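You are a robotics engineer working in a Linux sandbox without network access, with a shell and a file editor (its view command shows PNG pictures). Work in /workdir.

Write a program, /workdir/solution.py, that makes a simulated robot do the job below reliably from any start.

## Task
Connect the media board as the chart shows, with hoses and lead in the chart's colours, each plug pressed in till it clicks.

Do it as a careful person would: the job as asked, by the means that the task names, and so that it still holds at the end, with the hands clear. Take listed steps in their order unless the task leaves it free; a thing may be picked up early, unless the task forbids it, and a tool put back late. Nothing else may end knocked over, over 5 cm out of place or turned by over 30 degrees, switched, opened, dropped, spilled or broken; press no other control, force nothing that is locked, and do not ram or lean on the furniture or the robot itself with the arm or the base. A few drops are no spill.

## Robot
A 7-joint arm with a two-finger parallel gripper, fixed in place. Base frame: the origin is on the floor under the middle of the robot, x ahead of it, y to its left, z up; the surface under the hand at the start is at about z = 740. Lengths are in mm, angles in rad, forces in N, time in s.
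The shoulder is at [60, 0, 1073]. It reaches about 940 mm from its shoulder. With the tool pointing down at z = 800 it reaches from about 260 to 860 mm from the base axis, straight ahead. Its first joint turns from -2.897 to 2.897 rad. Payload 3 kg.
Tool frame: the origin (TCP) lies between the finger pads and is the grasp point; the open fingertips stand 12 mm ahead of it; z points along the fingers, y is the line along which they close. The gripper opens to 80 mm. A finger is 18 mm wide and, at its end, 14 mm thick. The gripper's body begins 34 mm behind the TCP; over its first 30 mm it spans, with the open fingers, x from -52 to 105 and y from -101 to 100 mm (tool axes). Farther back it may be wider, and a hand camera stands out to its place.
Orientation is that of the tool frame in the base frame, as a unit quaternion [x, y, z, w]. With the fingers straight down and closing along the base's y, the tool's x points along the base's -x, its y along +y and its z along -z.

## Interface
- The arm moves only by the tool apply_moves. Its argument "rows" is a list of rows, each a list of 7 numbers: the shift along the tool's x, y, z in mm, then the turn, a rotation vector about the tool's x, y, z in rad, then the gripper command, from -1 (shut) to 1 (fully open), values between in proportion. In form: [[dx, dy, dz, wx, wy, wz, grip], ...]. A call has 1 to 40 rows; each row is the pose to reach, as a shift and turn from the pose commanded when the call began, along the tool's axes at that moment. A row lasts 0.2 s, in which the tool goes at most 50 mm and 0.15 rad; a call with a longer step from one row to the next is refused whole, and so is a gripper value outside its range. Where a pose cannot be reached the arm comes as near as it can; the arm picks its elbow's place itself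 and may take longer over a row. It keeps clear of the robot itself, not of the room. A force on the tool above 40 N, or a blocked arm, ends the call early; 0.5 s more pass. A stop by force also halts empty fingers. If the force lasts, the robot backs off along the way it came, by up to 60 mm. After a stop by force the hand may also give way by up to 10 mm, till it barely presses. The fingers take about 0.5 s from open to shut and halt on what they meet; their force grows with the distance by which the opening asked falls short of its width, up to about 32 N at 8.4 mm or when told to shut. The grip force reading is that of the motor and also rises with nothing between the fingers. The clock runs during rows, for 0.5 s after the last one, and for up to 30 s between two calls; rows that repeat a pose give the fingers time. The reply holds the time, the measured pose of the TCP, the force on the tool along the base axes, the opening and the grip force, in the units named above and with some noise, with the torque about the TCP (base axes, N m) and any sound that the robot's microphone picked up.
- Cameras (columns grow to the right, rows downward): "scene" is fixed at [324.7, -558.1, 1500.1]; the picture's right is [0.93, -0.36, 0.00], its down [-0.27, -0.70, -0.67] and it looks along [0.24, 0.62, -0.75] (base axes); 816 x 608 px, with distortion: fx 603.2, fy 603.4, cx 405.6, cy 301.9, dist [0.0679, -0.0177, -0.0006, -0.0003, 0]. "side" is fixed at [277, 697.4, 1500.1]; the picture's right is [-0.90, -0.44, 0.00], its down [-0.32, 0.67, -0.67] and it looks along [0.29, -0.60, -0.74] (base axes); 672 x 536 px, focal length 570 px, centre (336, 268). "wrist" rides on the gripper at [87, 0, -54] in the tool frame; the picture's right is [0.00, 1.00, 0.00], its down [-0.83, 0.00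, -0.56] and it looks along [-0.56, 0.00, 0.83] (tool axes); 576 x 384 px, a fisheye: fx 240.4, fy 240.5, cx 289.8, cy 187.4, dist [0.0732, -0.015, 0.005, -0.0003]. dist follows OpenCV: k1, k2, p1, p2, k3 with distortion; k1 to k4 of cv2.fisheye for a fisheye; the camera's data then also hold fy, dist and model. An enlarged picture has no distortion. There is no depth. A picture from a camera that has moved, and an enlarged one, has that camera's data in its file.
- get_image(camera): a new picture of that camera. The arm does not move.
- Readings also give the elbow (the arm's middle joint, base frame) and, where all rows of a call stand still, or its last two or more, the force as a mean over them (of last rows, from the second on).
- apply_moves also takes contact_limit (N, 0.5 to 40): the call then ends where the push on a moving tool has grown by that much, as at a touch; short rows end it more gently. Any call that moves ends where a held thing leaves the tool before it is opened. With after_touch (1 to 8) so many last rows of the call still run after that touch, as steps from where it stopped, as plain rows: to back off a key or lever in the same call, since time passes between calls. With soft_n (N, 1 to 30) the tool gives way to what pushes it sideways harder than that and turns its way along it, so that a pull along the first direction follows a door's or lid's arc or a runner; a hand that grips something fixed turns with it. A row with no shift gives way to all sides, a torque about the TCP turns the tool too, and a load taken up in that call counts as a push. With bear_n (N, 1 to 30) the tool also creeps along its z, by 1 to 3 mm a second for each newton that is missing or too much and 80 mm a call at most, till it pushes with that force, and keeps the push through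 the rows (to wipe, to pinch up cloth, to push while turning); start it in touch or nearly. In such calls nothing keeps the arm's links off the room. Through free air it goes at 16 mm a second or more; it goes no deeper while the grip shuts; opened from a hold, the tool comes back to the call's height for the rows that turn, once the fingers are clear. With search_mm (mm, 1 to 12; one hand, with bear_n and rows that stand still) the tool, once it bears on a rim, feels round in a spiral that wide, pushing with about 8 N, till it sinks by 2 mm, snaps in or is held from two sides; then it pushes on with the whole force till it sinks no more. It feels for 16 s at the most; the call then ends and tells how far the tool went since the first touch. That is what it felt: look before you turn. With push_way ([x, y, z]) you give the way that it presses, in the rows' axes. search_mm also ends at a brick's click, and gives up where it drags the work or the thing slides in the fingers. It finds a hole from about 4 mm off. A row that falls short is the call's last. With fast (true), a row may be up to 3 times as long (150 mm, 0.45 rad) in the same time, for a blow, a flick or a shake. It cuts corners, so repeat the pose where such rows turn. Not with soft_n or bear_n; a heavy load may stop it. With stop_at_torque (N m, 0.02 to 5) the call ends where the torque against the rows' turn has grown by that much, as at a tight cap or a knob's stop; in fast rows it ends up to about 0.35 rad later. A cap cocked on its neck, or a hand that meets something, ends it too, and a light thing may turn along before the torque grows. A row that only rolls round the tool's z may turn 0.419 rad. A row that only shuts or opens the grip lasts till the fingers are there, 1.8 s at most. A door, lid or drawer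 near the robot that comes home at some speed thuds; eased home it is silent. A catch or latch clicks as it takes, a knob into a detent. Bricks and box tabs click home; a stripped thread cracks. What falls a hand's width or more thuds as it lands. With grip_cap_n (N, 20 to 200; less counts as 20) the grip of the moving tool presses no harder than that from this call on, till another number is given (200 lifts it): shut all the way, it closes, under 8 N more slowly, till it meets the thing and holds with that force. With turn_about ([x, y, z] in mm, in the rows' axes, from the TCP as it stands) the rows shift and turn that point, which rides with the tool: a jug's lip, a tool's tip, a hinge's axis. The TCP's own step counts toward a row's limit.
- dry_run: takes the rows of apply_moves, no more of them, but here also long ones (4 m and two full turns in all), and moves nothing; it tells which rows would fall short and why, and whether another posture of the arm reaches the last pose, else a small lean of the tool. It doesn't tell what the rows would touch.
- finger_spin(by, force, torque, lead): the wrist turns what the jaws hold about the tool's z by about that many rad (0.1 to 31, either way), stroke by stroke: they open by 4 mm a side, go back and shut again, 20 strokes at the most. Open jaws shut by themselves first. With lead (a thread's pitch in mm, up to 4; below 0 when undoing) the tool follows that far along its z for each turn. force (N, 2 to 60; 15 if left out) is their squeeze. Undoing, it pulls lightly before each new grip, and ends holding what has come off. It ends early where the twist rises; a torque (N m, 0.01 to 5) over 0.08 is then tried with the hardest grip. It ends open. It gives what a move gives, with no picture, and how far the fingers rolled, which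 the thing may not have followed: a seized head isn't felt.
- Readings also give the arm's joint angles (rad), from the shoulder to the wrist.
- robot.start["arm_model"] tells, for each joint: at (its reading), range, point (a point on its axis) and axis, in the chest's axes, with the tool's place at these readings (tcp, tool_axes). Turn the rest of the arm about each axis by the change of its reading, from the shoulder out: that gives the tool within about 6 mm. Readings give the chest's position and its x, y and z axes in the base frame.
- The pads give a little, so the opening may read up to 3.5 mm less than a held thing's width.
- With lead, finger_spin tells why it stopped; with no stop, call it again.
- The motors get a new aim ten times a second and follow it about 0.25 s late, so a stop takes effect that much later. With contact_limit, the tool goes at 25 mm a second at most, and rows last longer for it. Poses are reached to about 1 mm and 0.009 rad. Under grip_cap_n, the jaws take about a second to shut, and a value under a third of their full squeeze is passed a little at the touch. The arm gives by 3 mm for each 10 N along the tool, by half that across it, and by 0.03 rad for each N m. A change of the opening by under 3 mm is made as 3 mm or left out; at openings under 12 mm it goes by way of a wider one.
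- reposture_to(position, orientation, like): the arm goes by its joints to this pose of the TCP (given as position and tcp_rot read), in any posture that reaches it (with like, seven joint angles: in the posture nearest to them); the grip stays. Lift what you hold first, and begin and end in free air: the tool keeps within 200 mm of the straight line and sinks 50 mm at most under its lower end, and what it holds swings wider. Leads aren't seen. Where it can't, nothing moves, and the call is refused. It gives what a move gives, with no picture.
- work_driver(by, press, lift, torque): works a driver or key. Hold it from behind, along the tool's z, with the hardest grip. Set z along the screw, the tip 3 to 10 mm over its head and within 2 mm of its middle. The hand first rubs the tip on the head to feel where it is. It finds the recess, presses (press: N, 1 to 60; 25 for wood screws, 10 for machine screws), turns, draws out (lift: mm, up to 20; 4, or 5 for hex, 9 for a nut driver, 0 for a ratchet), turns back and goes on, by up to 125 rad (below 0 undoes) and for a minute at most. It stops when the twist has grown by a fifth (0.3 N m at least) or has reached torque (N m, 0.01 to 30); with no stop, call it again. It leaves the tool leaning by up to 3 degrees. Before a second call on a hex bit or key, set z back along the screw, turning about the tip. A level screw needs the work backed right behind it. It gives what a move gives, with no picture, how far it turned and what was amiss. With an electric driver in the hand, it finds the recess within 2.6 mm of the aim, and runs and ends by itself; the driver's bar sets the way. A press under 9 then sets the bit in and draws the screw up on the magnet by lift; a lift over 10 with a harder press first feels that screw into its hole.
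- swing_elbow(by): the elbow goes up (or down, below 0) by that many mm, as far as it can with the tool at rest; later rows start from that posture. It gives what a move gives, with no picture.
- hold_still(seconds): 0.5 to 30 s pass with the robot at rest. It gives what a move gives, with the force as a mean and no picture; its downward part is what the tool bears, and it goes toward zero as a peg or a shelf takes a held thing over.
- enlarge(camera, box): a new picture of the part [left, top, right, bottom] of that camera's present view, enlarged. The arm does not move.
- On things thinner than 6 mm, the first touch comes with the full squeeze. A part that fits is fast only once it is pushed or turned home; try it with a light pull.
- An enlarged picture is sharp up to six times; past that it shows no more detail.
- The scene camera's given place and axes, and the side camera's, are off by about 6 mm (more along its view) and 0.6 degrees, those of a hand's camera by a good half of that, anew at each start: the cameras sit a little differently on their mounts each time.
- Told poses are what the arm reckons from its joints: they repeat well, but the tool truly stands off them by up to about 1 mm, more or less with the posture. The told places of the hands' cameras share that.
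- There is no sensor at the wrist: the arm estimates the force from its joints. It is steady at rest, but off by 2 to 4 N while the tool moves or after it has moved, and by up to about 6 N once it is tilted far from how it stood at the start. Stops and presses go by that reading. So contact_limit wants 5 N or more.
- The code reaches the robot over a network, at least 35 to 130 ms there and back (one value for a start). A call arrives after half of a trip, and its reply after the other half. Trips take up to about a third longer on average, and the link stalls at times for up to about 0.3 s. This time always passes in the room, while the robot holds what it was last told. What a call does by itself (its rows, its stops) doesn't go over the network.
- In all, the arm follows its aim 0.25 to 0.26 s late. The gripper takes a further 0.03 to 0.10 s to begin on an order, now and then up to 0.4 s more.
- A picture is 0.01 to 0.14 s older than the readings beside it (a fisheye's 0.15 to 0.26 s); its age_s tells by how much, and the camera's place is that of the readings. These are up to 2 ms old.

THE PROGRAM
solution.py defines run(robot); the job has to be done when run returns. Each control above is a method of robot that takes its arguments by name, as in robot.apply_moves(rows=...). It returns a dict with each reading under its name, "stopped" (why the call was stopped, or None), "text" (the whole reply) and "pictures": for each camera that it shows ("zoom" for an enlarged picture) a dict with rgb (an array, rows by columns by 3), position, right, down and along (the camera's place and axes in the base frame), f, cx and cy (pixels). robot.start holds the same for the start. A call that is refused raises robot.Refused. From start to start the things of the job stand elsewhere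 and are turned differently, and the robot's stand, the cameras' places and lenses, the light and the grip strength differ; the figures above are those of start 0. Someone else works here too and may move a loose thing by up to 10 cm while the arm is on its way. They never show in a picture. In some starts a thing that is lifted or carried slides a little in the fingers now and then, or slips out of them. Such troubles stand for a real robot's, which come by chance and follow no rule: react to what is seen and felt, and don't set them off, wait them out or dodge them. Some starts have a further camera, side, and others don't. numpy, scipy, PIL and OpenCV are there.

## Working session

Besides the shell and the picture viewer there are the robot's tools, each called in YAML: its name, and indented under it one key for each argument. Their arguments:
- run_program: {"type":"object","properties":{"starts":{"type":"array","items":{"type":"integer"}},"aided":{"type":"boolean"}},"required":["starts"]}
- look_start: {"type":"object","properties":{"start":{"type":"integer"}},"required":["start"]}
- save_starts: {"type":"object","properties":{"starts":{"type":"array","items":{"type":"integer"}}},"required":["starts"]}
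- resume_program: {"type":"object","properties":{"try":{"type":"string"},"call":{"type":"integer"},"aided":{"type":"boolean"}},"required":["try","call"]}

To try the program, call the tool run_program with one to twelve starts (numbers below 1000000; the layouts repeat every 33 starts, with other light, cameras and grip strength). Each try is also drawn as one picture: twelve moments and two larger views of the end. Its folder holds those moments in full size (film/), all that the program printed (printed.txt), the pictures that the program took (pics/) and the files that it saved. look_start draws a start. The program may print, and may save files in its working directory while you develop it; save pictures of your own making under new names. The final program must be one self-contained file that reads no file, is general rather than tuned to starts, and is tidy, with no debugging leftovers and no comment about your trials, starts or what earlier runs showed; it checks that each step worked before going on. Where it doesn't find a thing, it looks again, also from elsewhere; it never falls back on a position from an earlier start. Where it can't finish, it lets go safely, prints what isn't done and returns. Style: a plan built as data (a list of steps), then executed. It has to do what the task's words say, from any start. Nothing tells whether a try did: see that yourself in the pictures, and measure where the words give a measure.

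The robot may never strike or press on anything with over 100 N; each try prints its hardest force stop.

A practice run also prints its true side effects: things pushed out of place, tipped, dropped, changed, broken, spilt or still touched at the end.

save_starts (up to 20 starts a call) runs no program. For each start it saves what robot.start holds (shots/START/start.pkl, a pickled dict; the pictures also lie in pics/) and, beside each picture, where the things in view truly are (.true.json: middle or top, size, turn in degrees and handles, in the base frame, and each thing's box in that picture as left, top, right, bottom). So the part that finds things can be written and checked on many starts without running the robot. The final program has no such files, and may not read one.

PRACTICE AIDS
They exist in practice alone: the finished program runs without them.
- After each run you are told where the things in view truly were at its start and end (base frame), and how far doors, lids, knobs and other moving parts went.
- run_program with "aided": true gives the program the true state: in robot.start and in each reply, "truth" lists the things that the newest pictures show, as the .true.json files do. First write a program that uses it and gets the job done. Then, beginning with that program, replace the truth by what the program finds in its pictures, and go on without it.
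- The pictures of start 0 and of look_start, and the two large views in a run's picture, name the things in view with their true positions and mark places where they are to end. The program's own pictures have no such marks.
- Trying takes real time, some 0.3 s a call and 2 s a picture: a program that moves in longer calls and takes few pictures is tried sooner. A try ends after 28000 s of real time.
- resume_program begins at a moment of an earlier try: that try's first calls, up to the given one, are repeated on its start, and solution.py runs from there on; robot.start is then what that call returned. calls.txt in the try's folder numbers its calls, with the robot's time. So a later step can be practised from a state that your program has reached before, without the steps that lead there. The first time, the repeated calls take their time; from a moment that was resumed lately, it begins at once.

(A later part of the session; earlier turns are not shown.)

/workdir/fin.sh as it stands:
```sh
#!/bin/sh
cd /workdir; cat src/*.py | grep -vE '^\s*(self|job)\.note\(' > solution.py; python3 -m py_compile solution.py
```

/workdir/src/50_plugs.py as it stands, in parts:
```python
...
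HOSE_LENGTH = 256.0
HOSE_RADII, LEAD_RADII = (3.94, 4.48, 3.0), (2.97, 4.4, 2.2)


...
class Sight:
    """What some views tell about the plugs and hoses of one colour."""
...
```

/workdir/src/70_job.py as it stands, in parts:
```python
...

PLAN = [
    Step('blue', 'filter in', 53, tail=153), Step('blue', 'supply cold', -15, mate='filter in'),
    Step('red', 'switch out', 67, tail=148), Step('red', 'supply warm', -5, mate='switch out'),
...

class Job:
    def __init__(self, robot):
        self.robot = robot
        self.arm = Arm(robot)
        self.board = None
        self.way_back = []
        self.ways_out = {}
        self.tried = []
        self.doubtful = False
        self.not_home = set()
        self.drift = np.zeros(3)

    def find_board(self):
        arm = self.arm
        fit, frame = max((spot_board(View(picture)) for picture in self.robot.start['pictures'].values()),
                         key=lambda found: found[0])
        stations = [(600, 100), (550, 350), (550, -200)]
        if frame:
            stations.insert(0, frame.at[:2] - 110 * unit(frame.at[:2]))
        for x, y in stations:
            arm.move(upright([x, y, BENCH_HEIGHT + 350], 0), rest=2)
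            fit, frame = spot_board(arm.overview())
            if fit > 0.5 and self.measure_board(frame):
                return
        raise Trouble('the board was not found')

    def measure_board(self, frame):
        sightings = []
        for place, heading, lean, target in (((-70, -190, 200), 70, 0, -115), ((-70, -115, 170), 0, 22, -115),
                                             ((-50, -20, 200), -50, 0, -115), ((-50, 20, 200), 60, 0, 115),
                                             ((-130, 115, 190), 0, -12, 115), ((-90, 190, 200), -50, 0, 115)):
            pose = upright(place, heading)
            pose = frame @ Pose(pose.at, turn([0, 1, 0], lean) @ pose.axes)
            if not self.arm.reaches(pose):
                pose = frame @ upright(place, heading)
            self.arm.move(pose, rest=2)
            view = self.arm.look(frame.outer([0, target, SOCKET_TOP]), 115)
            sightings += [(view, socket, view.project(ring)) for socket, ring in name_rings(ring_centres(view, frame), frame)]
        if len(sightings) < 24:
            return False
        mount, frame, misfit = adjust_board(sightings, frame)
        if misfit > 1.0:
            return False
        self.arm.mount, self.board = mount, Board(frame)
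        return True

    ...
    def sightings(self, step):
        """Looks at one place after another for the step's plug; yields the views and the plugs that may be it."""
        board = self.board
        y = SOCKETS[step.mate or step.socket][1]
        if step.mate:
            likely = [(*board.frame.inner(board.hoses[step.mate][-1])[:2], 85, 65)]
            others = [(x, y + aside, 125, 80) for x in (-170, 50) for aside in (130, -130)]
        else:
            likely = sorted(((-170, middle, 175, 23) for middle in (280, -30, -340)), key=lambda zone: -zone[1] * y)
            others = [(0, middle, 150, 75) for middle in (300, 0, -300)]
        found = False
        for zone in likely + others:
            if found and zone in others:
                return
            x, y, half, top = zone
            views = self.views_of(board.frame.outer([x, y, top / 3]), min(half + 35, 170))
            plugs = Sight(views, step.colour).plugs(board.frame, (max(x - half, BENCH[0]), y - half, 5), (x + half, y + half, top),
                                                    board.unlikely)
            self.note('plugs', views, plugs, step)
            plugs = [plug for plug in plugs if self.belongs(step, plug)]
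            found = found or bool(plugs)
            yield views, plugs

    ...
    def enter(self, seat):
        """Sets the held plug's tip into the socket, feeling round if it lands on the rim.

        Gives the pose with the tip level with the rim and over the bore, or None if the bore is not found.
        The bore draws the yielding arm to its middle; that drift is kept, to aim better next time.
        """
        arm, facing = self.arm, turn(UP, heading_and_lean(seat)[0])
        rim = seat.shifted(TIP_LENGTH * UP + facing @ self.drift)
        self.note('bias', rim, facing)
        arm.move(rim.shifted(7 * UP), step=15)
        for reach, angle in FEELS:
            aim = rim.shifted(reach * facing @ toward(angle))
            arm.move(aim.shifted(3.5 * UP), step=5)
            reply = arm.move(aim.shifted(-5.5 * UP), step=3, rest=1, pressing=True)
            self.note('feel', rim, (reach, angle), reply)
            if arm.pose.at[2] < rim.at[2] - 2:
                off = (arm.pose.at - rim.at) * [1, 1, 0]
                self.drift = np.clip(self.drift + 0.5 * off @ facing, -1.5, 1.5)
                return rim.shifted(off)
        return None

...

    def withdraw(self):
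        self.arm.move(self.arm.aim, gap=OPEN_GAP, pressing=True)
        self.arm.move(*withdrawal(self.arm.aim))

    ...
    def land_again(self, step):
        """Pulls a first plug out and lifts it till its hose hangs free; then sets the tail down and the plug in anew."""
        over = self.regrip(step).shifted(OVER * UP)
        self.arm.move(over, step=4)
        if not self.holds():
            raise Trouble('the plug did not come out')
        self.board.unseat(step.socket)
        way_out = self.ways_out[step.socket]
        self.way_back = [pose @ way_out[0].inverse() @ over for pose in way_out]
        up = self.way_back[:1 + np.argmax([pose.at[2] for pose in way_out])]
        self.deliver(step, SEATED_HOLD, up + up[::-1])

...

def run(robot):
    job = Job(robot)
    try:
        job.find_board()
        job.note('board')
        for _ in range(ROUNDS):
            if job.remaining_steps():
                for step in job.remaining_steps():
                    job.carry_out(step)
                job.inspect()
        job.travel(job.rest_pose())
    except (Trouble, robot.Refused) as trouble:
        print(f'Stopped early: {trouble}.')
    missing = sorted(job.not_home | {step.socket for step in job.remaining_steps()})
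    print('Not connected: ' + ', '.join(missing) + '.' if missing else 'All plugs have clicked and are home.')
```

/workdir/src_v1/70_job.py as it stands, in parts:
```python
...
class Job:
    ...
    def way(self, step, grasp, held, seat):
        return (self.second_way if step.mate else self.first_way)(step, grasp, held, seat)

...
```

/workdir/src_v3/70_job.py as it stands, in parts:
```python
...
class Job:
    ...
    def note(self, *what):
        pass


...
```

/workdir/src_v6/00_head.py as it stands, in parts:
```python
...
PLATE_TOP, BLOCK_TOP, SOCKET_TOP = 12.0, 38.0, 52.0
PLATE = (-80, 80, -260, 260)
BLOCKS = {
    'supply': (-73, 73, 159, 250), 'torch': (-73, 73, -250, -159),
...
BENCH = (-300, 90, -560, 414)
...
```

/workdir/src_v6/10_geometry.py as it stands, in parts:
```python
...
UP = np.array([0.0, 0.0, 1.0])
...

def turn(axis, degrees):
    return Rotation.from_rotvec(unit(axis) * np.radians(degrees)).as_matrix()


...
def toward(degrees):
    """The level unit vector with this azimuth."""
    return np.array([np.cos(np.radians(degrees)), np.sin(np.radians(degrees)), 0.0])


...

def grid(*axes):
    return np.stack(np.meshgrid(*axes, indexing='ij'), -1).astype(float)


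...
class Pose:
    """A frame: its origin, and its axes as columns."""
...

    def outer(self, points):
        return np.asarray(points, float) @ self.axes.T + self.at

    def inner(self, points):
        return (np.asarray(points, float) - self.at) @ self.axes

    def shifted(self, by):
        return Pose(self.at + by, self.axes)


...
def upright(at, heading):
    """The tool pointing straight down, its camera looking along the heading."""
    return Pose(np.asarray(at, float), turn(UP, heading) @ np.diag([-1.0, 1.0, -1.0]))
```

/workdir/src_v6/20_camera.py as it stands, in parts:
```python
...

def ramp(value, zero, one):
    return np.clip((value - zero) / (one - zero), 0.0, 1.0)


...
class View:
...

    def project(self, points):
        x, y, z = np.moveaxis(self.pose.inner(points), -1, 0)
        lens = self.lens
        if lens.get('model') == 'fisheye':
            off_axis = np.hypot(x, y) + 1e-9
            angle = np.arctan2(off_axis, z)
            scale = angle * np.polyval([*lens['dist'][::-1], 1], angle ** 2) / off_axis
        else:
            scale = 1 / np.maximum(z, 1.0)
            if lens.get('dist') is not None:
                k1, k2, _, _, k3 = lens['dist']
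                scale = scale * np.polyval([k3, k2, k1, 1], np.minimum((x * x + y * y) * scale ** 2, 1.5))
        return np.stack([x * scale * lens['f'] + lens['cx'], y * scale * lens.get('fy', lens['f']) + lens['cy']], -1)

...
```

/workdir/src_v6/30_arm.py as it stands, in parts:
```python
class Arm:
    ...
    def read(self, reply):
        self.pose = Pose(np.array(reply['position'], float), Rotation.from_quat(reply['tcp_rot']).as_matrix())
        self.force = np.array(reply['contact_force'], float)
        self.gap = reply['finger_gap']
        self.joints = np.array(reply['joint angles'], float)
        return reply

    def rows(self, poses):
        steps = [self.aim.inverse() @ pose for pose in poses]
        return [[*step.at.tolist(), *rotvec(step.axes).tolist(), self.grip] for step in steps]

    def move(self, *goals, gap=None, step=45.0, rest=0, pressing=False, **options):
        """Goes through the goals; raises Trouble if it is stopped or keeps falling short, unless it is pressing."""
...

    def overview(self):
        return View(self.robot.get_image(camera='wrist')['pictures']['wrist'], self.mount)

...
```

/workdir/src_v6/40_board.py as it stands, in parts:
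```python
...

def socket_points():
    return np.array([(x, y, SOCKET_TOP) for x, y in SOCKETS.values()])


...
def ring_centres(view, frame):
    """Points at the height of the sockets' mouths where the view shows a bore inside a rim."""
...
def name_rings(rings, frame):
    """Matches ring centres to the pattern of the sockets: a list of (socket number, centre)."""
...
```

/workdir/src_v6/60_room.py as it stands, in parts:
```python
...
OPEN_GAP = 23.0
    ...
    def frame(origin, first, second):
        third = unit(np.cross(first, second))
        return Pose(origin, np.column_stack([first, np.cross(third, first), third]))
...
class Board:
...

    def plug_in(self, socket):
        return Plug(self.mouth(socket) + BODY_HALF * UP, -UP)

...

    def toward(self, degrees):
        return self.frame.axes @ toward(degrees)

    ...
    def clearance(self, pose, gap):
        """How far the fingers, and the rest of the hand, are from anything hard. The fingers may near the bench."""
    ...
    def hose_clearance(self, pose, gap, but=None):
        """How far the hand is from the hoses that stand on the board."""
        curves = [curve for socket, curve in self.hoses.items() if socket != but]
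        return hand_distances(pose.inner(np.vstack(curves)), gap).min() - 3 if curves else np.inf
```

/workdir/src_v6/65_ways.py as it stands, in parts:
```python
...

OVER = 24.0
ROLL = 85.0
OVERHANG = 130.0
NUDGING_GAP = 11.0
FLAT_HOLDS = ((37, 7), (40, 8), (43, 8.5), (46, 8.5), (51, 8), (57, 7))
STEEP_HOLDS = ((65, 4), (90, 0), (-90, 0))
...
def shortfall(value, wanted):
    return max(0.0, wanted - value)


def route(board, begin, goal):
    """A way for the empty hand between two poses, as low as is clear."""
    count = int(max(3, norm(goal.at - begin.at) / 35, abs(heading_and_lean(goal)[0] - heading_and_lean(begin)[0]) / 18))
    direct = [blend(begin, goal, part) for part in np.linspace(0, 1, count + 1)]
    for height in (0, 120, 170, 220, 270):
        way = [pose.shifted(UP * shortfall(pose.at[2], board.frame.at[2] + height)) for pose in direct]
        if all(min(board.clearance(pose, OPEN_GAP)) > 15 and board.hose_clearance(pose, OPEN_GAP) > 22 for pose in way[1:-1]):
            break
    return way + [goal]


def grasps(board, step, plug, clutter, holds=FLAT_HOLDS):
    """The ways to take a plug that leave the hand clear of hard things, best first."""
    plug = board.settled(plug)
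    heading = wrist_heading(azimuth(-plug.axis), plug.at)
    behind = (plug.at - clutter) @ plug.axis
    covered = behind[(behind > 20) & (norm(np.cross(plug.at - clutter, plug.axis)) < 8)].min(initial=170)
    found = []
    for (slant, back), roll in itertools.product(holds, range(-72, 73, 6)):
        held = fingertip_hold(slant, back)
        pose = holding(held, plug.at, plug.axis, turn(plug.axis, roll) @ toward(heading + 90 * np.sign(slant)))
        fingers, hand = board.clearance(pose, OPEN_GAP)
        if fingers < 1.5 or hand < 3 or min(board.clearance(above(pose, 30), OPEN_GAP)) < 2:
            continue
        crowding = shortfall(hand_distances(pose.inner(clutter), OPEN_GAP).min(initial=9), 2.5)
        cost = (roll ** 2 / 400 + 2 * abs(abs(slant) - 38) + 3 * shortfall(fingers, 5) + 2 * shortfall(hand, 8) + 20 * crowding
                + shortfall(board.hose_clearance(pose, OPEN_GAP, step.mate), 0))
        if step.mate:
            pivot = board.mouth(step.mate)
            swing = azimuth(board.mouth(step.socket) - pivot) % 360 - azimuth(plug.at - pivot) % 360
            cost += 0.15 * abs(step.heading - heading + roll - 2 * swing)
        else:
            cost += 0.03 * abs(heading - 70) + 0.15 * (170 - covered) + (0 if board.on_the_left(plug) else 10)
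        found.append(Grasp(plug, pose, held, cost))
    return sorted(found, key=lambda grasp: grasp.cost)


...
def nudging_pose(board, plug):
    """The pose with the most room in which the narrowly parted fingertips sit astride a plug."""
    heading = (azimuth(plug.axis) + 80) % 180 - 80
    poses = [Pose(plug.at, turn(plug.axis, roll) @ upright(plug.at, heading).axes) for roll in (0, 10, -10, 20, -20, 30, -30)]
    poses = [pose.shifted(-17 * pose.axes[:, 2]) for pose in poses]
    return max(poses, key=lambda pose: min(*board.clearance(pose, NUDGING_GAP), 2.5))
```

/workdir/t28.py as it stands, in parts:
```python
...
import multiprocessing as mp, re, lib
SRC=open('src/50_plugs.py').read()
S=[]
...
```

```bash
cd /workdir && python3 - <<'E'
def rep(p,*pairs):
    s=open(p).read()
    for a,b in pairs:
        assert s.count(a)==1,(p,a,s.count(a))
        s=s.replace(a,b)
    open(p,'w').write(s)
def doc(head,text):
    ind=' '*(len(head)-len(head.lstrip())+4)
    return head+'\n', head+'\n'+ind+'"""'+text+'"""\n'
rep('src/10_geometry.py',
    doc('def turn(axis, degrees):','The matrix of a turn about an axis.'),
    doc('def grid(*axes):','An array of all points with these coordinates along each axis.'),
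    doc('    def outer(self, points):',"Takes points from this frame to the one that it is given in."),
    doc('    def inner(self, points):',"Takes points into this frame."))
rep('src/20_camera.py',
    doc('def ramp(value, zero, one):','Goes evenly from 0 to 1 as the value goes from zero to one.'),
    doc('    def project(self, points):','The pixels at which points appear.'))
rep('src/30_arm.py',
    doc('    def rows(self, poses):','Poses of the base frame as rows, counted from the pose last aimed at.'),
    doc('    def overview(self):','A whole picture of the wrist camera.'))
rep('src/40_board.py',
    doc('def socket_points():',"The mouths of all sockets in the board's frame."))
rep('src/60_room.py',
    doc('    def plug_in(self, socket):','A plug as it stands when it is home in this socket.'),
    doc('    def toward(self, degrees):',"The level unit vector with this azimuth in the board's frame."))
rep('src/65_ways.py',
    ('''        if all(min(board.clearance(pose, OPEN_GAP)) > 15 and board.hose_clearance(pose, OPEN_GAP) > 22 for pose in way[1:-1]):
''','''        if all(min(board.clearance(pose, OPEN_GAP)) > 15 and board.hose_clearance(pose, OPEN_GAP) > 22
               for pose in way[1:-1]):
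'''),
    ('''3 * shortfall(fingers, 5) + 2 * shortfall(hand, 8) + 20 * crowding
                + shortfall(''','''3 * shortfall(fingers, 5) + 2 * shortfall(hand, 8)
                + 20 * crowding + shortfall('''),
    ('''    poses = [Pose(plug.at, turn(plug.axis, roll) @ upright(plug.at, heading).axes) for roll in (0, 10, -10, 20, -20, 30, -30)]
''','''    poses = [Pose(plug.at, turn(plug.axis, roll) @ upright(plug.at, heading).axes)
             for roll in (0, 10, -10, 20, -20, 30, -30)]
'''),
    ('''OVER = 24.0
ROLL = 85.0
OVERHANG = 130.0
NUDGING_GAP = 11.0
FLAT_HOLDS''','''OVER = 24.0  # how far over its seat a carried plug stops
ROLL = 85.0  # how far a hose is rolled before it is bent
OVERHANG = 130.0  # how far from a level plug the other end of its hose hangs
NUDGING_GAP = 11.0
# Ways to hold a plug: its slant against the fingers, and how far behind its middle they take it.
FLAT_HOLDS'''))
rep('src/50_plugs.py',
    ('HOSE_RADII, LEAD_RADII = (3.94, 4.48, 3.0), (2.97, 4.4, 2.2)\n','HOSE_RADII, LEAD_RADII = (3.94, 4.48, 3.0), (2.97, 4.4, 2.2)  # of the tip, the collar and the line itself\n'))
rep('src/00_head.py',
    ('PLATE = (-80, 80, -260, 260)\n','# Outlines, as least and greatest x and least and greatest y.\nPLATE = (-80, 80, -260, 260)\n'))
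rep('src/70_job.py',
    ('class Job:\n','class Job:\n    """Carries out the steps of the plan, checks them, and recovers from trouble."""\n\n'),
    ('''        self.way_back = []
        self.ways_out = {}
        self.tried = []
        self.doubtful = False
        self.not_home = set()
''','''        self.way_back = []  # from where the held plug is to where it may be let go
        self.ways_out = {}  # the same for each seated plug
        self.tried = []  # the grasps tried in this step
        self.doubtful = False  # whether trouble may have loosened a seated plug
        self.not_home = set()
'''),
    doc('    def find_board(self):','Spots the board from above, from one station after another, and measures it.'),
    doc('    def measure_board(self, frame):','Fits the board and the wrist camera to close views of the sockets; tells whether they fit well.'),
    ('''            sightings += [(view, socket, view.project(ring)) for socket, ring in name_rings(ring_centres(view, frame), frame)]
''','''            rings = name_rings(ring_centres(view, frame), frame)
            sightings += [(view, socket, view.project(ring)) for socket, ring in rings]
'''),
    ('''            plugs = Sight(views, step.colour).plugs(board.frame, (max(x - half, BENCH[0]), y - half, 5), (x + half, y + half, top),
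                                                    board.unlikely)
''','''            low, high = (max(x - half, BENCH[0]), y - half, 5), (x + half, y + half, top)
            plugs = Sight(views, step.colour).plugs(board.frame, low, high, board.unlikely)
'''),
    ('"""Pulls a first plug out and lifts it till its hose hangs free; then sets the tail down and the plug in anew."""','"""Pulls a first plug out, lifts it till its hose hangs free, sets the tail down anew and plugs it in."""'),
    ('''            reply = arm.move(aim.shifted(-5.5 * UP), step=3, rest=1, pressing=True)
            self.note('feel', rim, (reach, angle), reply)''','''            arm.move(aim.shifted(-5.5 * UP), step=3, rest=1, pressing=True)
            self.note('feel', rim, (reach, angle), arm.reply)'''),
    doc('    def withdraw(self):','Opens the fingers a little and draws them back from a seated plug.'),
    doc('def run(robot):','Works through the plan, inspects the board, and goes over what is missing again.'),
    ('PLAN = [\n','# The connections of the chart, two steps for each, in an order that leaves the hand room beside the sockets.\nPLAN = [\n'))
E
./fin.sh; awk 'length>120{print FILENAME":"FNR": "length}' solution.py; ./b.sh MAXTR=10
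```

```text
(no output)
```

run_program:
  starts: [99,101,103,108,110,112,114,116,117,120,127,129]

```text
start 99: the program ran to its end; ended at 545 s after 368 calls; force stops 0; side effects: none; picture: runs/044_start99/film.png
truly, at the start (base frame, mm): blue hose middle [487.0, -148.0, 744.0]; blue hose plug middle [492.0, 1.0, 747.0], turned 177.0 degrees; blue hose plug middle [482.0, -298.0, 747.0], turned 176.0 degrees; blue hose middle [633.0, 284.0, 744.0]; blue hose plug middle [637.0, 433.0, 747.0], turned 177.0 degrees; blue hose plug middle [629.0, 134.0, 747.0], turned 177.0 degrees; red hose middle [484.0, 300.0, 744.0]; red hose plug middle [497.0, 449.0, 747.0], turned 177.0 degrees; red hose plug middle [472.0, 151.0, 747.0], turned 176.0 degrees; red hose middle [576.0, -144.0, 744.0]; red hose plug middle [581.0, 6.0, 747.0], turned -180.0 degrees; red hose plug middle [571.0, -293.0, 747.0], turned 179.0 degrees; yellow hose middle [547.0, 308.0, 744.0]; yellow hose plug middle [567.0, 456.0, 747.0], turned 173.0 degrees; yellow hose plug middle [527.0, 160.0, 747.0], turned 172.0 degrees; yellow hose middle [534.0, -55.0, 744.0]
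truly, at the end (base frame, mm): blue hose middle [799.0, -19.0, 879.0]; blue hose plug middle [798.0, 42.0, 803.0], turned 76.0 degrees; blue hose plug middle [798.0, -88.0, 803.0], turned -117.0 degrees; blue hose middle [800.0, 207.0, 879.0]; blue hose plug middle [798.0, 138.0, 803.0], turned 53.0 degrees; blue hose plug middle [798.0, 268.0, 803.0], turned -152.0 degrees; red hose middle [752.0, 193.0, 875.0]; red hose plug middle [745.0, 112.0, 803.0], turned 66.0 degrees; red hose plug middle [757.0, 268.0, 803.0], turned -144.0 degrees; red hose middle [711.0, -25.0, 878.0]; red hose plug middle [692.0, -87.0, 803.0], turned 101.0 degrees; red hose plug middle [745.0, 18.0, 803.0], turned -141.0 degrees; yellow hose middle [692.0, 205.0, 879.0]; yellow hose plug middle [692.0, 138.0, 803.0], turned 44.0 degrees; yellow hose plug middle [687.0, 268.0, 803.0], turned -134.0 degrees; yellow hose middle [719.0, -22.0, 877.0]
All plugs have clicked and are home.

start 101: the program ran to its end; ended at 648 s after 446 calls; force stops 0; side effects: none; picture: runs/044_start101/film.png
truly, at the start (base frame, mm): blue hose middle [540.0, -29.0, 744.0]; blue hose plug middle [530.0, 120.0, 747.0], turned 179.0 degrees; blue hose plug middle [545.0, -179.0, 747.0], turned 172.0 degrees; blue hose middle [685.0, 326.0, 744.0]; blue hose plug middle [736.0, 466.0, 747.0], turned 154.0 degrees; blue hose plug middle [637.0, 184.0, 747.0], turned 155.0 degrees; red hose middle [539.0, 339.0, 744.0]; red hose plug middle [542.0, 489.0, 747.0], turned -179.0 degrees; red hose plug middle [536.0, 190.0, 747.0], turned -180.0 degrees; red hose middle [607.0, -40.0, 744.0]; red hose plug middle [648.0, 104.0, 747.0], turned 164.0 degrees; red hose plug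 middle [564.0, -183.0, 747.0], turned 163.0 degrees; yellow hose middle [594.0, 345.0, 744.0]; yellow hose plug middle [600.0, 494.0, 747.0], turned 178.0 degrees; yellow hose plug middle [588.0, 196.0, 747.0], turned 178.0 degrees; yellow hose middle [677.0, -141.0, 745.0]
truly, at the end (base frame, mm): blue hose middle [850.0, 30.0, 879.0]; blue hose plug middle [848.0, -38.0, 803.0], turned 63.0 degrees; blue hose plug middle [848.0, 92.0, 803.0], turned -105.0 degrees; blue hose middle [849.0, 256.0, 879.0]; blue hose plug middle [848.0, 188.0, 803.0], turned 53.0 degrees; blue hose plug middle [848.0, 318.0, 803.0], turned -152.0 degrees; red hose middle [802.0, 243.0, 875.0]; red hose plug middle [795.0, 162.0, 803.0], turned 67.0 degrees; red hose plug middle [807.0, 318.0, 803.0], turned -138.0 degrees; red hose middle [761.0, 24.0, 878.0]; red hose plug middle [742.0, -38.0, 803.0], turned 107.0 degrees; red hose plug middle [795.0, 68.0, 803.0], turned -137.0 degrees; yellow hose middle [741.0, 255.0, 879.0]; yellow hose plug middle [742.0, 188.0, 803.0], turned 45.0 degrees; yellow hose plug middle [737.0, 318.0, 803.0], turned -133.0 degrees; yellow hose middle [768.0, 27.0, 877.0]
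filter in: its plug had to be moved clear first.
switch sig: its plug had to be moved clear first.
All plugs have clicked and are home.

start 103: the program ran to its end; ended at 523 s after 370 calls; force stops 0; side effects: none; picture: runs/044_start103/film.png
truly, at the start (base frame, mm): blue hose middle [532.0, -137.0, 744.0]; blue hose plug middle [521.0, 12.0, 747.0], turned -177.0 degrees; blue hose plug middle [542.0, -287.0, 747.0], turned -178.0 degrees; blue hose middle [659.0, 304.0, 744.0]; blue hose plug middle [655.0, 453.0, 747.0], turned -179.0 degrees; blue hose plug middle [663.0, 154.0, 747.0], turned 180.0 degrees; red hose middle [545.0, 286.0, 744.0]; red hose plug middle [549.0, 436.0, 747.0], turned -179.0 degrees; red hose plug middle [540.0, 137.0, 747.0], turned 180.0 degrees; red hose middle [634.0, -75.0, 744.0]; red hose plug middle [629.0, 74.0, 747.0], turned -176.0 degrees; red hose plug middle [639.0, -224.0, 747.0], turned -177.0 degrees; yellow hose middle [603.0, 286.0, 744.0]; yellow hose plug middle [597.0, 436.0, 747.0], turned -177.0 degrees; yellow hose plug middle [608.0, 137.0, 747.0], turned -178.0 degrees; yellow hose middle [582.0, -153.0, 744.0]
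truly, at the end (base frame, mm): blue hose middle [849.0, -19.0, 879.0]; blue hose plug middle [848.0, 42.0, 803.0], turned 77.0 degrees; blue hose plug middle [848.0, -88.0, 803.0], turned -118.0 degrees; blue hose middle [848.0, 207.0, 879.0]; blue hose plug middle [848.0, 138.0, 803.0], turned 54.0 degrees; blue hose plug middle [848.0, 268.0, 803.0], turned -150.0 degrees; red hose middle [802.0, 192.0, 875.0]; red hose plug middle [795.0, 112.0, 803.0], turned 67.0 degrees; red hose plug middle [807.0, 268.0, 803.0], turned -139.0 degrees; red hose middle [760.0, -25.0, 878.0]; red hose plug middle [742.0, -88.0, 803.0], turned 88.0 degrees; red hose plug middle [795.0, 18.0, 803.0], turned -136.0 degrees; yellow hose middle [742.0, 205.0, 879.0]; yellow hose plug middle [742.0, 138.0, 803.0], turned 45.0 degrees; yellow hose plug middle [737.0, 268.0, 803.0], turned -135.0 degrees; yellow hose middle [769.0, -23.0, 877.0]
All plugs have clicked and are home.

start 108: the program ran to its end; ended at 600 s after 422 calls; force stops 0; side effects: none; picture: runs/044_start108/film.png
truly, at the start (base frame, mm): blue hose middle [546.0, -38.0, 744.0]; blue hose plug middle [550.0, 112.0, 747.0], turned 177.0 degrees; blue hose plug middle [542.0, -187.0, 747.0], turned 177.0 degrees; blue hose middle [687.0, 347.0, 746.0]; blue hose plug middle [740.0, 486.0, 747.0], turned 135.0 degrees; blue hose plug middle [631.0, 208.0, 748.0], turned -113.0 degrees; red hose middle [526.0, 324.0, 744.0]; red hose plug middle [524.0, 474.0, 747.0], turned -177.0 degrees; red hose plug middle [528.0, 175.0, 747.0], turned -178.0 degrees; red hose middle [638.0, -87.0, 744.0]; red hose plug middle [631.0, 62.0, 747.0], turned -175.0 degrees; red hose plug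 middle [645.0, -236.0, 747.0], turned -176.0 degrees; yellow hose middle [639.0, 298.0, 744.0]; yellow hose plug middle [606.0, 444.0, 747.0], turned -171.0 degrees; yellow hose plug middle [674.0, 153.0, 747.0], turned -174.0 degrees; yellow hose middle [602.0, -10.0, 744.0]
truly, at the end (base frame, mm): blue hose middle [849.0, 30.0, 879.0]; blue hose plug middle [848.0, 92.0, 803.0], turned 76.0 degrees; blue hose plug middle [848.0, -38.0, 803.0], turned -116.0 degrees; blue hose middle [849.0, 256.0, 879.0]; blue hose plug middle [848.0, 318.0, 803.0], turned 31.0 degrees; blue hose plug middle [848.0, 188.0, 803.0], turned -127.0 degrees; red hose middle [801.0, 243.0, 875.0]; red hose plug middle [795.0, 162.0, 803.0], turned 67.0 degrees; red hose plug middle [807.0, 318.0, 803.0], turned -138.0 degrees; red hose middle [760.0, 25.0, 878.0]; red hose plug middle [742.0, -38.0, 803.0], turned 91.0 degrees; red hose plug middle [795.0, 68.0, 803.0], turned -140.0 degrees; yellow hose middle [740.0, 254.0, 879.0]; yellow hose plug middle [742.0, 188.0, 803.0], turned 45.0 degrees; yellow hose plug middle [737.0, 318.0, 803.0], turned -132.0 degrees; yellow hose middle [769.0, 27.0, 877.0]
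filter in: its plug had to be moved clear first.
All plugs have clicked and are home.

start 110: the program ran to its end; ended at 585 s after 406 calls; force stops 0; side effects: none; picture: runs/044_start110/film.png
truly, at the start (base frame, mm): blue hose middle [537.0, -25.0, 744.0]; blue hose plug middle [530.0, 124.0, 747.0], turned -178.0 degrees; blue hose plug middle [543.0, -175.0, 747.0], turned -179.0 degrees; blue hose middle [645.0, 353.0, 744.0]; blue hose plug middle [642.0, 502.0, 747.0], turned -180.0 degrees; blue hose plug middle [648.0, 203.0, 747.0], turned 179.0 degrees; red hose middle [544.0, 347.0, 744.0]; red hose plug middle [539.0, 497.0, 747.0], turned -176.0 degrees; red hose plug middle [548.0, 198.0, 747.0], turned -177.0 degrees; red hose middle [636.0, -55.0, 744.0]; red hose plug middle [626.0, 94.0, 747.0], turned -174.0 degrees; red hose plug middle [646.0, -205.0, 747.0], turned -175.0 degrees; yellow hose middle [581.0, 370.0, 744.0]; yellow hose plug middle [576.0, 520.0, 747.0], turned -178.0 degrees; yellow hose plug middle [585.0, 221.0, 747.0], turned -178.0 degrees; yellow hose middle [578.0, -10.0, 744.0]
truly, at the end (base frame, mm): blue hose middle [849.0, 81.0, 879.0]; blue hose plug middle [848.0, 142.0, 803.0], turned 75.0 degrees; blue hose plug middle [848.0, 12.0, 803.0], turned -115.0 degrees; blue hose middle [849.0, 306.0, 879.0]; blue hose plug middle [848.0, 238.0, 803.0], turned 53.0 degrees; blue hose plug middle [848.0, 368.0, 803.0], turned -151.0 degrees; red hose middle [802.0, 293.0, 875.0]; red hose plug middle [795.0, 212.0, 803.0], turned 67.0 degrees; red hose plug middle [807.0, 368.0, 803.0], turned -139.0 degrees; red hose middle [762.0, 73.0, 879.0]; red hose plug middle [742.0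, 13.0, 803.0], turned 118.0 degrees; red hose plug middle [795.0, 118.0, 803.0], turned -137.0 degrees; yellow hose middle [741.0, 305.0, 879.0]; yellow hose plug middle [742.0, 238.0, 803.0], turned 45.0 degrees; yellow hose plug middle [737.0, 368.0, 803.0], turned -135.0 degrees; yellow hose middle [769.0, 78.0, 877.0]
switch sig: its plug had to be moved clear first.
All plugs have clicked and are home.

start 112: the program ran to its end; ended at 552 s after 373 calls; force stops 0; side effects: none; picture: runs/044_start112/film.png
truly, at the start (base frame, mm): blue hose middle [539.0, -95.0, 744.0]; blue hose plug middle [541.0, 55.0, 747.0], turned 179.0 degrees; blue hose plug middle [538.0, -244.0, 747.0], turned 178.0 degrees; blue hose middle [652.0, 276.0, 744.0]; blue hose plug middle [634.0, 424.0, 747.0], turned -174.0 degrees; blue hose plug middle [671.0, 128.0, 747.0], turned -175.0 degrees; red hose middle [538.0, 297.0, 744.0]; red hose plug middle [530.0, 446.0, 747.0], turned -175.0 degrees; red hose plug middle [546.0, 147.0, 747.0], turned -176.0 degrees; red hose middle [639.0, -100.0, 744.0]; red hose plug middle [631.0, 50.0, 747.0], turned -175.0 degrees; red hose plug middle [647.0, -249.0, 747.0], turned -176.0 degrees; yellow hose middle [602.0, 290.0, 744.0]; yellow hose plug middle [597.0, 440.0, 747.0], turned -178.0 degrees; yellow hose plug middle [606.0, 141.0, 747.0], turned -178.0 degrees; yellow hose middle [592.0, -155.0, 744.0]
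truly, at the end (base frame, mm): blue hose middle [849.0, -20.0, 879.0]; blue hose plug middle [848.0, 42.0, 803.0], turned 78.0 degrees; blue hose plug middle [848.0, -88.0, 803.0], turned -118.0 degrees; blue hose middle [849.0, 206.0, 879.0]; blue hose plug middle [848.0, 138.0, 803.0], turned 53.0 degrees; blue hose plug middle [848.0, 268.0, 803.0], turned -151.0 degrees; red hose middle [804.0, 193.0, 875.0]; red hose plug middle [795.0, 112.0, 803.0], turned 66.0 degrees; red hose plug middle [807.0, 268.0, 803.0], turned -141.0 degrees; red hose middle [761.0, -25.0, 878.0]; red hose plug middle [742.0, -88.0, 803.0], turned 87.0 degrees; red hose plug middle [795.0, 18.0, 803.0], turned -139.0 degrees; yellow hose middle [742.0, 205.0, 879.0]; yellow hose plug middle [742.0, 138.0, 803.0], turned 44.0 degrees; yellow hose plug middle [737.0, 268.0, 803.0], turned -132.0 degrees; yellow hose middle [768.0, -22.0, 877.0]
All plugs have clicked and are home.

start 114: the program ran to its end; ended at 617 s after 445 calls; force stops 1, the hardest at 40 N; side effects: none; picture: runs/044_start114/film.png
truly, at the start (base frame, mm): blue hose middle [561.0, -143.0, 744.0]; blue hose plug middle [565.0, 7.0, 747.0], turned 178.0 degrees; blue hose plug middle [558.0, -292.0, 747.0], turned 177.0 degrees; blue hose middle [660.0, 343.0, 744.0]; blue hose plug middle [648.0, 492.0, 747.0], turned -176.0 degrees; blue hose plug middle [672.0, 194.0, 747.0], turned -177.0 degrees; red hose middle [560.0, 309.0, 744.0]; red hose plug middle [560.0, 459.0, 747.0], turned -178.0 degrees; red hose plug middle [560.0, 160.0, 747.0], turned -179.0 degrees; red hose middle [640.0, -77.0, 744.0]; red hose plug middle [643.0, 73.0, 747.0], turned -179.0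 degrees; red hose plug middle [637.0, -226.0, 747.0], turned -180.0 degrees; yellow hose middle [611.0, 304.0, 744.0]; yellow hose plug middle [595.0, 453.0, 747.0], turned -173.0 degrees; yellow hose plug middle [626.0, 155.0, 747.0], turned -174.0 degrees; yellow hose middle [608.0, -83.0, 744.0]
truly, at the end (base frame, mm): blue hose middle [849.0, 30.0, 879.0]; blue hose plug middle [848.0, 92.0, 803.0], turned 75.0 degrees; blue hose plug middle [848.0, -38.0, 803.0], turned -118.0 degrees; blue hose middle [850.0, 256.0, 879.0]; blue hose plug middle [848.0, 188.0, 803.0], turned 54.0 degrees; blue hose plug middle [848.0, 318.0, 803.0], turned -151.0 degrees; red hose middle [801.0, 243.0, 875.0]; red hose plug middle [795.0, 162.0, 803.0], turned 67.0 degrees; red hose plug middle [807.0, 318.0, 803.0], turned -139.0 degrees; red hose middle [762.0, 23.0, 879.0]; red hose plug middle [795.0, 68.0, 803.0], turned 39.0 degrees; red hose plug middle [742.0, -38.0, 803.0], turned -68.0 degrees; yellow hose middle [742.0, 254.0, 879.0]; yellow hose plug middle [742.0, 188.0, 803.0], turned 45.0 degrees; yellow hose plug middle [737.0, 318.0, 803.0], turned -135.0 degrees; yellow hose middle [769.0, 29.0, 877.0]
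switch in: the hand met something beside the plug.
switch in: its plug had to be moved clear first.
All plugs have clicked and are home.

start 116: the program ran to its end; ended at 548 s after 381 calls; force stops 0; side effects: none; picture: runs/044_start116/film.png
truly, at the start (base frame, mm): blue hose middle [484.0, 11.0, 744.0]; blue hose plug middle [473.0, 160.0, 747.0], turned -177.0 degrees; blue hose plug middle [494.0, -138.0, 747.0], turned -178.0 degrees; blue hose middle [613.0, 401.0, 744.0]; blue hose plug middle [590.0, 549.0, 747.0], turned -172.0 degrees; blue hose plug middle [637.0, 253.0, 747.0], turned -173.0 degrees; red hose middle [509.0, 376.0, 744.0]; red hose plug middle [518.0, 525.0, 747.0], turned 179.0 degrees; red hose plug middle [499.0, 226.0, 747.0], turned 178.0 degrees; red hose middle [598.0, 122.0, 744.0]; red hose plug middle [587.0, 271.0, 747.0], turned -177.0 degrees; red hose plug middle [605.0, -27.0, 747.0], turned -180.0 degrees; yellow hose middle [531.0, 456.0, 744.0]; yellow hose plug middle [546.0, 605.0, 747.0], turned 175.0 degrees; yellow hose plug middle [516.0, 307.0, 747.0], turned 174.0 degrees; yellow hose middle [550.0, 14.0, 744.0]
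truly, at the end (base frame, mm): blue hose middle [799.0, 131.0, 879.0]; blue hose plug middle [798.0, 192.0, 803.0], turned 75.0 degrees; blue hose plug middle [798.0, 62.0, 803.0], turned -118.0 degrees; blue hose middle [798.0, 356.0, 879.0]; blue hose plug middle [798.0, 288.0, 803.0], turned 49.0 degrees; blue hose plug middle [798.0, 418.0, 803.0], turned -148.0 degrees; red hose middle [753.0, 343.0, 874.0]; red hose plug middle [757.0, 418.0, 803.0], turned 40.0 degrees; red hose plug middle [745.0, 262.0, 803.0], turned -111.0 degrees; red hose middle [712.0, 123.0, 880.0]; red hose plug middle [745.0, 168.0, 803.0], turned 32.0 degrees; red hose plug middle [692.0, 63.0, 803.0], turned -49.0 degrees; yellow hose middle [691.0, 355.0, 879.0]; yellow hose plug middle [692.0, 288.0, 803.0], turned 46.0 degrees; yellow hose plug middle [687.0, 418.0, 803.0], turned -133.0 degrees; yellow hose middle [720.0, 129.0, 877.0]
All plugs have clicked and are home.

start 117: the program ran to its end; ended at 541 s after 377 calls; force stops 0; side effects: none; picture: runs/044_start117/film.png
truly, at the start (base frame, mm): blue hose middle [539.0, -158.0, 744.0]; blue hose plug middle [525.0, -9.0, 747.0], turned -176.0 degrees; blue hose plug middle [553.0, -307.0, 747.0], turned -177.0 degrees; blue hose middle [686.0, 257.0, 744.0]; blue hose plug middle [739.0, 396.0, 747.0], turned 158.0 degrees; blue hose plug middle [633.0, 117.0, 747.0], turned 157.0 degrees; red hose middle [522.0, 235.0, 744.0]; red hose plug middle [522.0, 384.0, 747.0], turned -178.0 degrees; red hose plug middle [521.0, 85.0, 747.0], turned -179.0 degrees; red hose middle [623.0, -159.0, 744.0]; red hose plug middle [623.0, -9.0, 747.0], turned -178.0 degrees; red hose plug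 middle [622.0, -308.0, 747.0], turned -179.0 degrees; yellow hose middle [573.0, 236.0, 744.0]; yellow hose plug middle [584.0, 385.0, 747.0], turned 176.0 degrees; yellow hose plug middle [561.0, 86.0, 747.0], turned 175.0 degrees; yellow hose middle [580.0, -184.0, 744.0]
truly, at the end (base frame, mm): blue hose middle [848.0, -70.0, 879.0]; blue hose plug middle [848.0, -8.0, 803.0], turned 78.0 degrees; blue hose plug middle [848.0, -138.0, 803.0], turned -118.0 degrees; blue hose middle [849.0, 157.0, 879.0]; blue hose plug middle [848.0, 88.0, 803.0], turned 49.0 degrees; blue hose plug middle [848.0, 218.0, 803.0], turned -151.0 degrees; red hose middle [801.0, 143.0, 875.0]; red hose plug middle [795.0, 62.0, 803.0], turned 66.0 degrees; red hose plug middle [807.0, 218.0, 803.0], turned -139.0 degrees; red hose middle [760.0, -75.0, 878.0]; red hose plug middle [742.0, -138.0, 803.0], turned 109.0 degrees; red hose plug middle [795.0, -32.0, 803.0], turned -137.0 degrees; yellow hose middle [741.0, 155.0, 879.0]; yellow hose plug middle [742.0, 88.0, 803.0], turned 45.0 degrees; yellow hose plug middle [737.0, 218.0, 803.0], turned -132.0 degrees; yellow hose middle [768.0, -73.0, 877.0]
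All plugs have clicked and are home.

start 120: the program ran to its end; ended at 556 s after 377 calls; force stops 0; side effects: none; picture: runs/044_start120/film.png
truly, at the start (base frame, mm): blue hose middle [568.0, -141.0, 744.0]; blue hose plug middle [544.0, 6.0, 747.0], turned -173.0 degrees; blue hose plug middle [584.0, -290.0, 747.0], turned 176.0 degrees; blue hose middle [683.0, 350.0, 744.0]; blue hose plug middle [685.0, 500.0, 747.0], turned 178.0 degrees; blue hose plug middle [681.0, 201.0, 747.0], turned 177.0 degrees; red hose middle [543.0, 345.0, 744.0]; red hose plug middle [552.0, 494.0, 747.0], turned 179.0 degrees; red hose plug middle [533.0, 196.0, 747.0], turned 178.0 degrees; red hose middle [629.0, -91.0, 744.0]; red hose plug middle [635.0, 58.0, 747.0], turned 180.0 degrees; red hose plug middle [622.0, -241.0, 747.0], turned 179.0 degrees; yellow hose middle [609.0, 300.0, 744.0]; yellow hose plug middle [596.0, 449.0, 747.0], turned -174.0 degrees; yellow hose plug middle [622.0, 151.0, 747.0], turned -175.0 degrees; yellow hose middle [570.0, -117.0, 749.0]
truly, at the end (base frame, mm): blue hose middle [849.0, 31.0, 879.0]; blue hose plug middle [848.0, 92.0, 803.0], turned 73.0 degrees; blue hose plug middle [848.0, -38.0, 803.0], turned -118.0 degrees; blue hose middle [849.0, 257.0, 879.0]; blue hose plug middle [848.0, 188.0, 803.0], turned 53.0 degrees; blue hose plug middle [848.0, 318.0, 803.0], turned -150.0 degrees; red hose middle [802.0, 243.0, 875.0]; red hose plug middle [795.0, 162.0, 803.0], turned 67.0 degrees; red hose plug middle [807.0, 318.0, 803.0], turned -138.0 degrees; red hose middle [766.0, 19.0, 880.0]; red hose plug middle [742.0, -38.0, 803.0], turned 88.0 degrees; red hose plug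 middle [795.0, 68.0, 803.0], turned -139.0 degrees; yellow hose middle [741.0, 255.0, 879.0]; yellow hose plug middle [742.0, 188.0, 803.0], turned 45.0 degrees; yellow hose plug middle [737.0, 318.0, 803.0], turned -134.0 degrees; yellow hose middle [761.0, 25.0, 877.0]
All plugs have clicked and are home.

start 127: the program ran to its end; ended at 538 s after 376 calls; force stops 0; side effects: none; picture: runs/044_start127/film.png
truly, at the start (base frame, mm): blue hose middle [625.0, -192.0, 744.0]; blue hose plug middle [612.0, -43.0, 747.0], turned -176.0 degrees; blue hose plug middle [643.0, -340.0, 747.0], turned -172.0 degrees; blue hose middle [676.0, 306.0, 744.0]; blue hose plug middle [703.0, 453.0, 747.0], turned 169.0 degrees; blue hose plug middle [650.0, 159.0, 747.0], turned 168.0 degrees; red hose middle [544.0, 270.0, 744.0]; red hose plug middle [544.0, 419.0, 747.0], turned -178.0 degrees; red hose plug middle [543.0, 120.0, 747.0], turned -179.0 degrees; red hose middle [655.0, -90.0, 746.0]; red hose plug middle [627.0, 56.0, 747.0], turned -173.0 degrees; red hose plug middle [703.0, -232.0, 748.0], turned 20.0 degrees; yellow hose middle [611.0, 273.0, 744.0]; yellow hose plug middle [608.0, 422.0, 747.0], turned -178.0 degrees; yellow hose plug middle [613.0, 124.0, 747.0], turned -179.0 degrees; yellow hose middle [575.0, -112.0, 744.0]
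truly, at the end (base frame, mm): blue hose middle [849.0, -20.0, 879.0]; blue hose plug middle [848.0, 42.0, 803.0], turned 76.0 degrees; blue hose plug middle [848.0, -88.0, 803.0], turned -117.0 degrees; blue hose middle [847.0, 207.0, 879.0]; blue hose plug middle [848.0, 138.0, 803.0], turned 53.0 degrees; blue hose plug middle [848.0, 268.0, 803.0], turned -149.0 degrees; red hose middle [801.0, 192.0, 875.0]; red hose plug middle [795.0, 112.0, 803.0], turned 67.0 degrees; red hose plug middle [807.0, 268.0, 803.0], turned -138.0 degrees; red hose middle [763.0, -28.0, 879.0]; red hose plug middle [795.0, 18.0, 803.0], turned -7.0 degrees; red hose plug middle [742.0, -88.0, 803.0], turned -30.0 degrees; yellow hose middle [741.0, 204.0, 880.0]; yellow hose plug middle [742.0, 138.0, 803.0], turned 45.0 degrees; yellow hose plug middle [737.0, 268.0, 803.0], turned -133.0 degrees; yellow hose middle [771.0, -20.0, 877.0]
All plugs have clicked and are home.

start 129: the program ran to its end; ended at 556 s after 393 calls; force stops 0; side effects: none; picture: runs/044_start129/film.png
truly, at the start (base frame, mm): blue hose middle [550.0, -21.0, 744.0]; blue hose plug middle [550.0, 128.0, 747.0], turned 174.0 degrees; blue hose plug middle [551.0, -171.0, 747.0], turned 172.0 degrees; blue hose middle [663.0, 328.0, 744.0]; blue hose plug middle [650.0, 477.0, 747.0], turned -176.0 degrees; blue hose plug middle [676.0, 179.0, 747.0], turned -177.0 degrees; red hose middle [523.0, 365.0, 744.0]; red hose plug middle [525.0, 515.0, 747.0], turned -178.0 degrees; red hose plug middle [522.0, 216.0, 747.0], turned -179.0 degrees; red hose middle [631.0, -96.0, 744.0]; red hose plug middle [635.0, 53.0, 747.0], turned -179.0 degrees; red hose plug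 middle [628.0, -246.0, 747.0], turned 180.0 degrees; yellow hose middle [593.0, 350.0, 744.0]; yellow hose plug middle [612.0, 498.0, 747.0], turned 173.0 degrees; yellow hose plug middle [573.0, 202.0, 747.0], turned 173.0 degrees; yellow hose middle [562.0, -84.0, 744.0]
truly, at the end (base frame, mm): blue hose middle [849.0, 31.0, 879.0]; blue hose plug middle [848.0, -38.0, 803.0], turned 63.0 degrees; blue hose plug middle [848.0, 92.0, 803.0], turned -105.0 degrees; blue hose middle [848.0, 257.0, 879.0]; blue hose plug middle [848.0, 188.0, 803.0], turned 53.0 degrees; blue hose plug middle [848.0, 319.0, 803.0], turned -149.0 degrees; red hose middle [801.0, 243.0, 875.0]; red hose plug middle [795.0, 162.0, 803.0], turned 67.0 degrees; red hose plug middle [807.0, 318.0, 803.0], turned -138.0 degrees; red hose middle [760.0, 25.0, 878.0]; red hose plug middle [742.0, -38.0, 803.0], turned 95.0 degrees; red hose plug middle [795.0, 68.0, 803.0], turned -137.0 degrees; yellow hose middle [741.0, 255.0, 879.0]; yellow hose plug middle [742.0, 188.0, 803.0], turned 45.0 degrees; yellow hose plug middle [737.0, 318.0, 803.0], turned -132.0 degrees; yellow hose middle [768.0, 28.0, 877.0]
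All plugs have clicked and are home.
```

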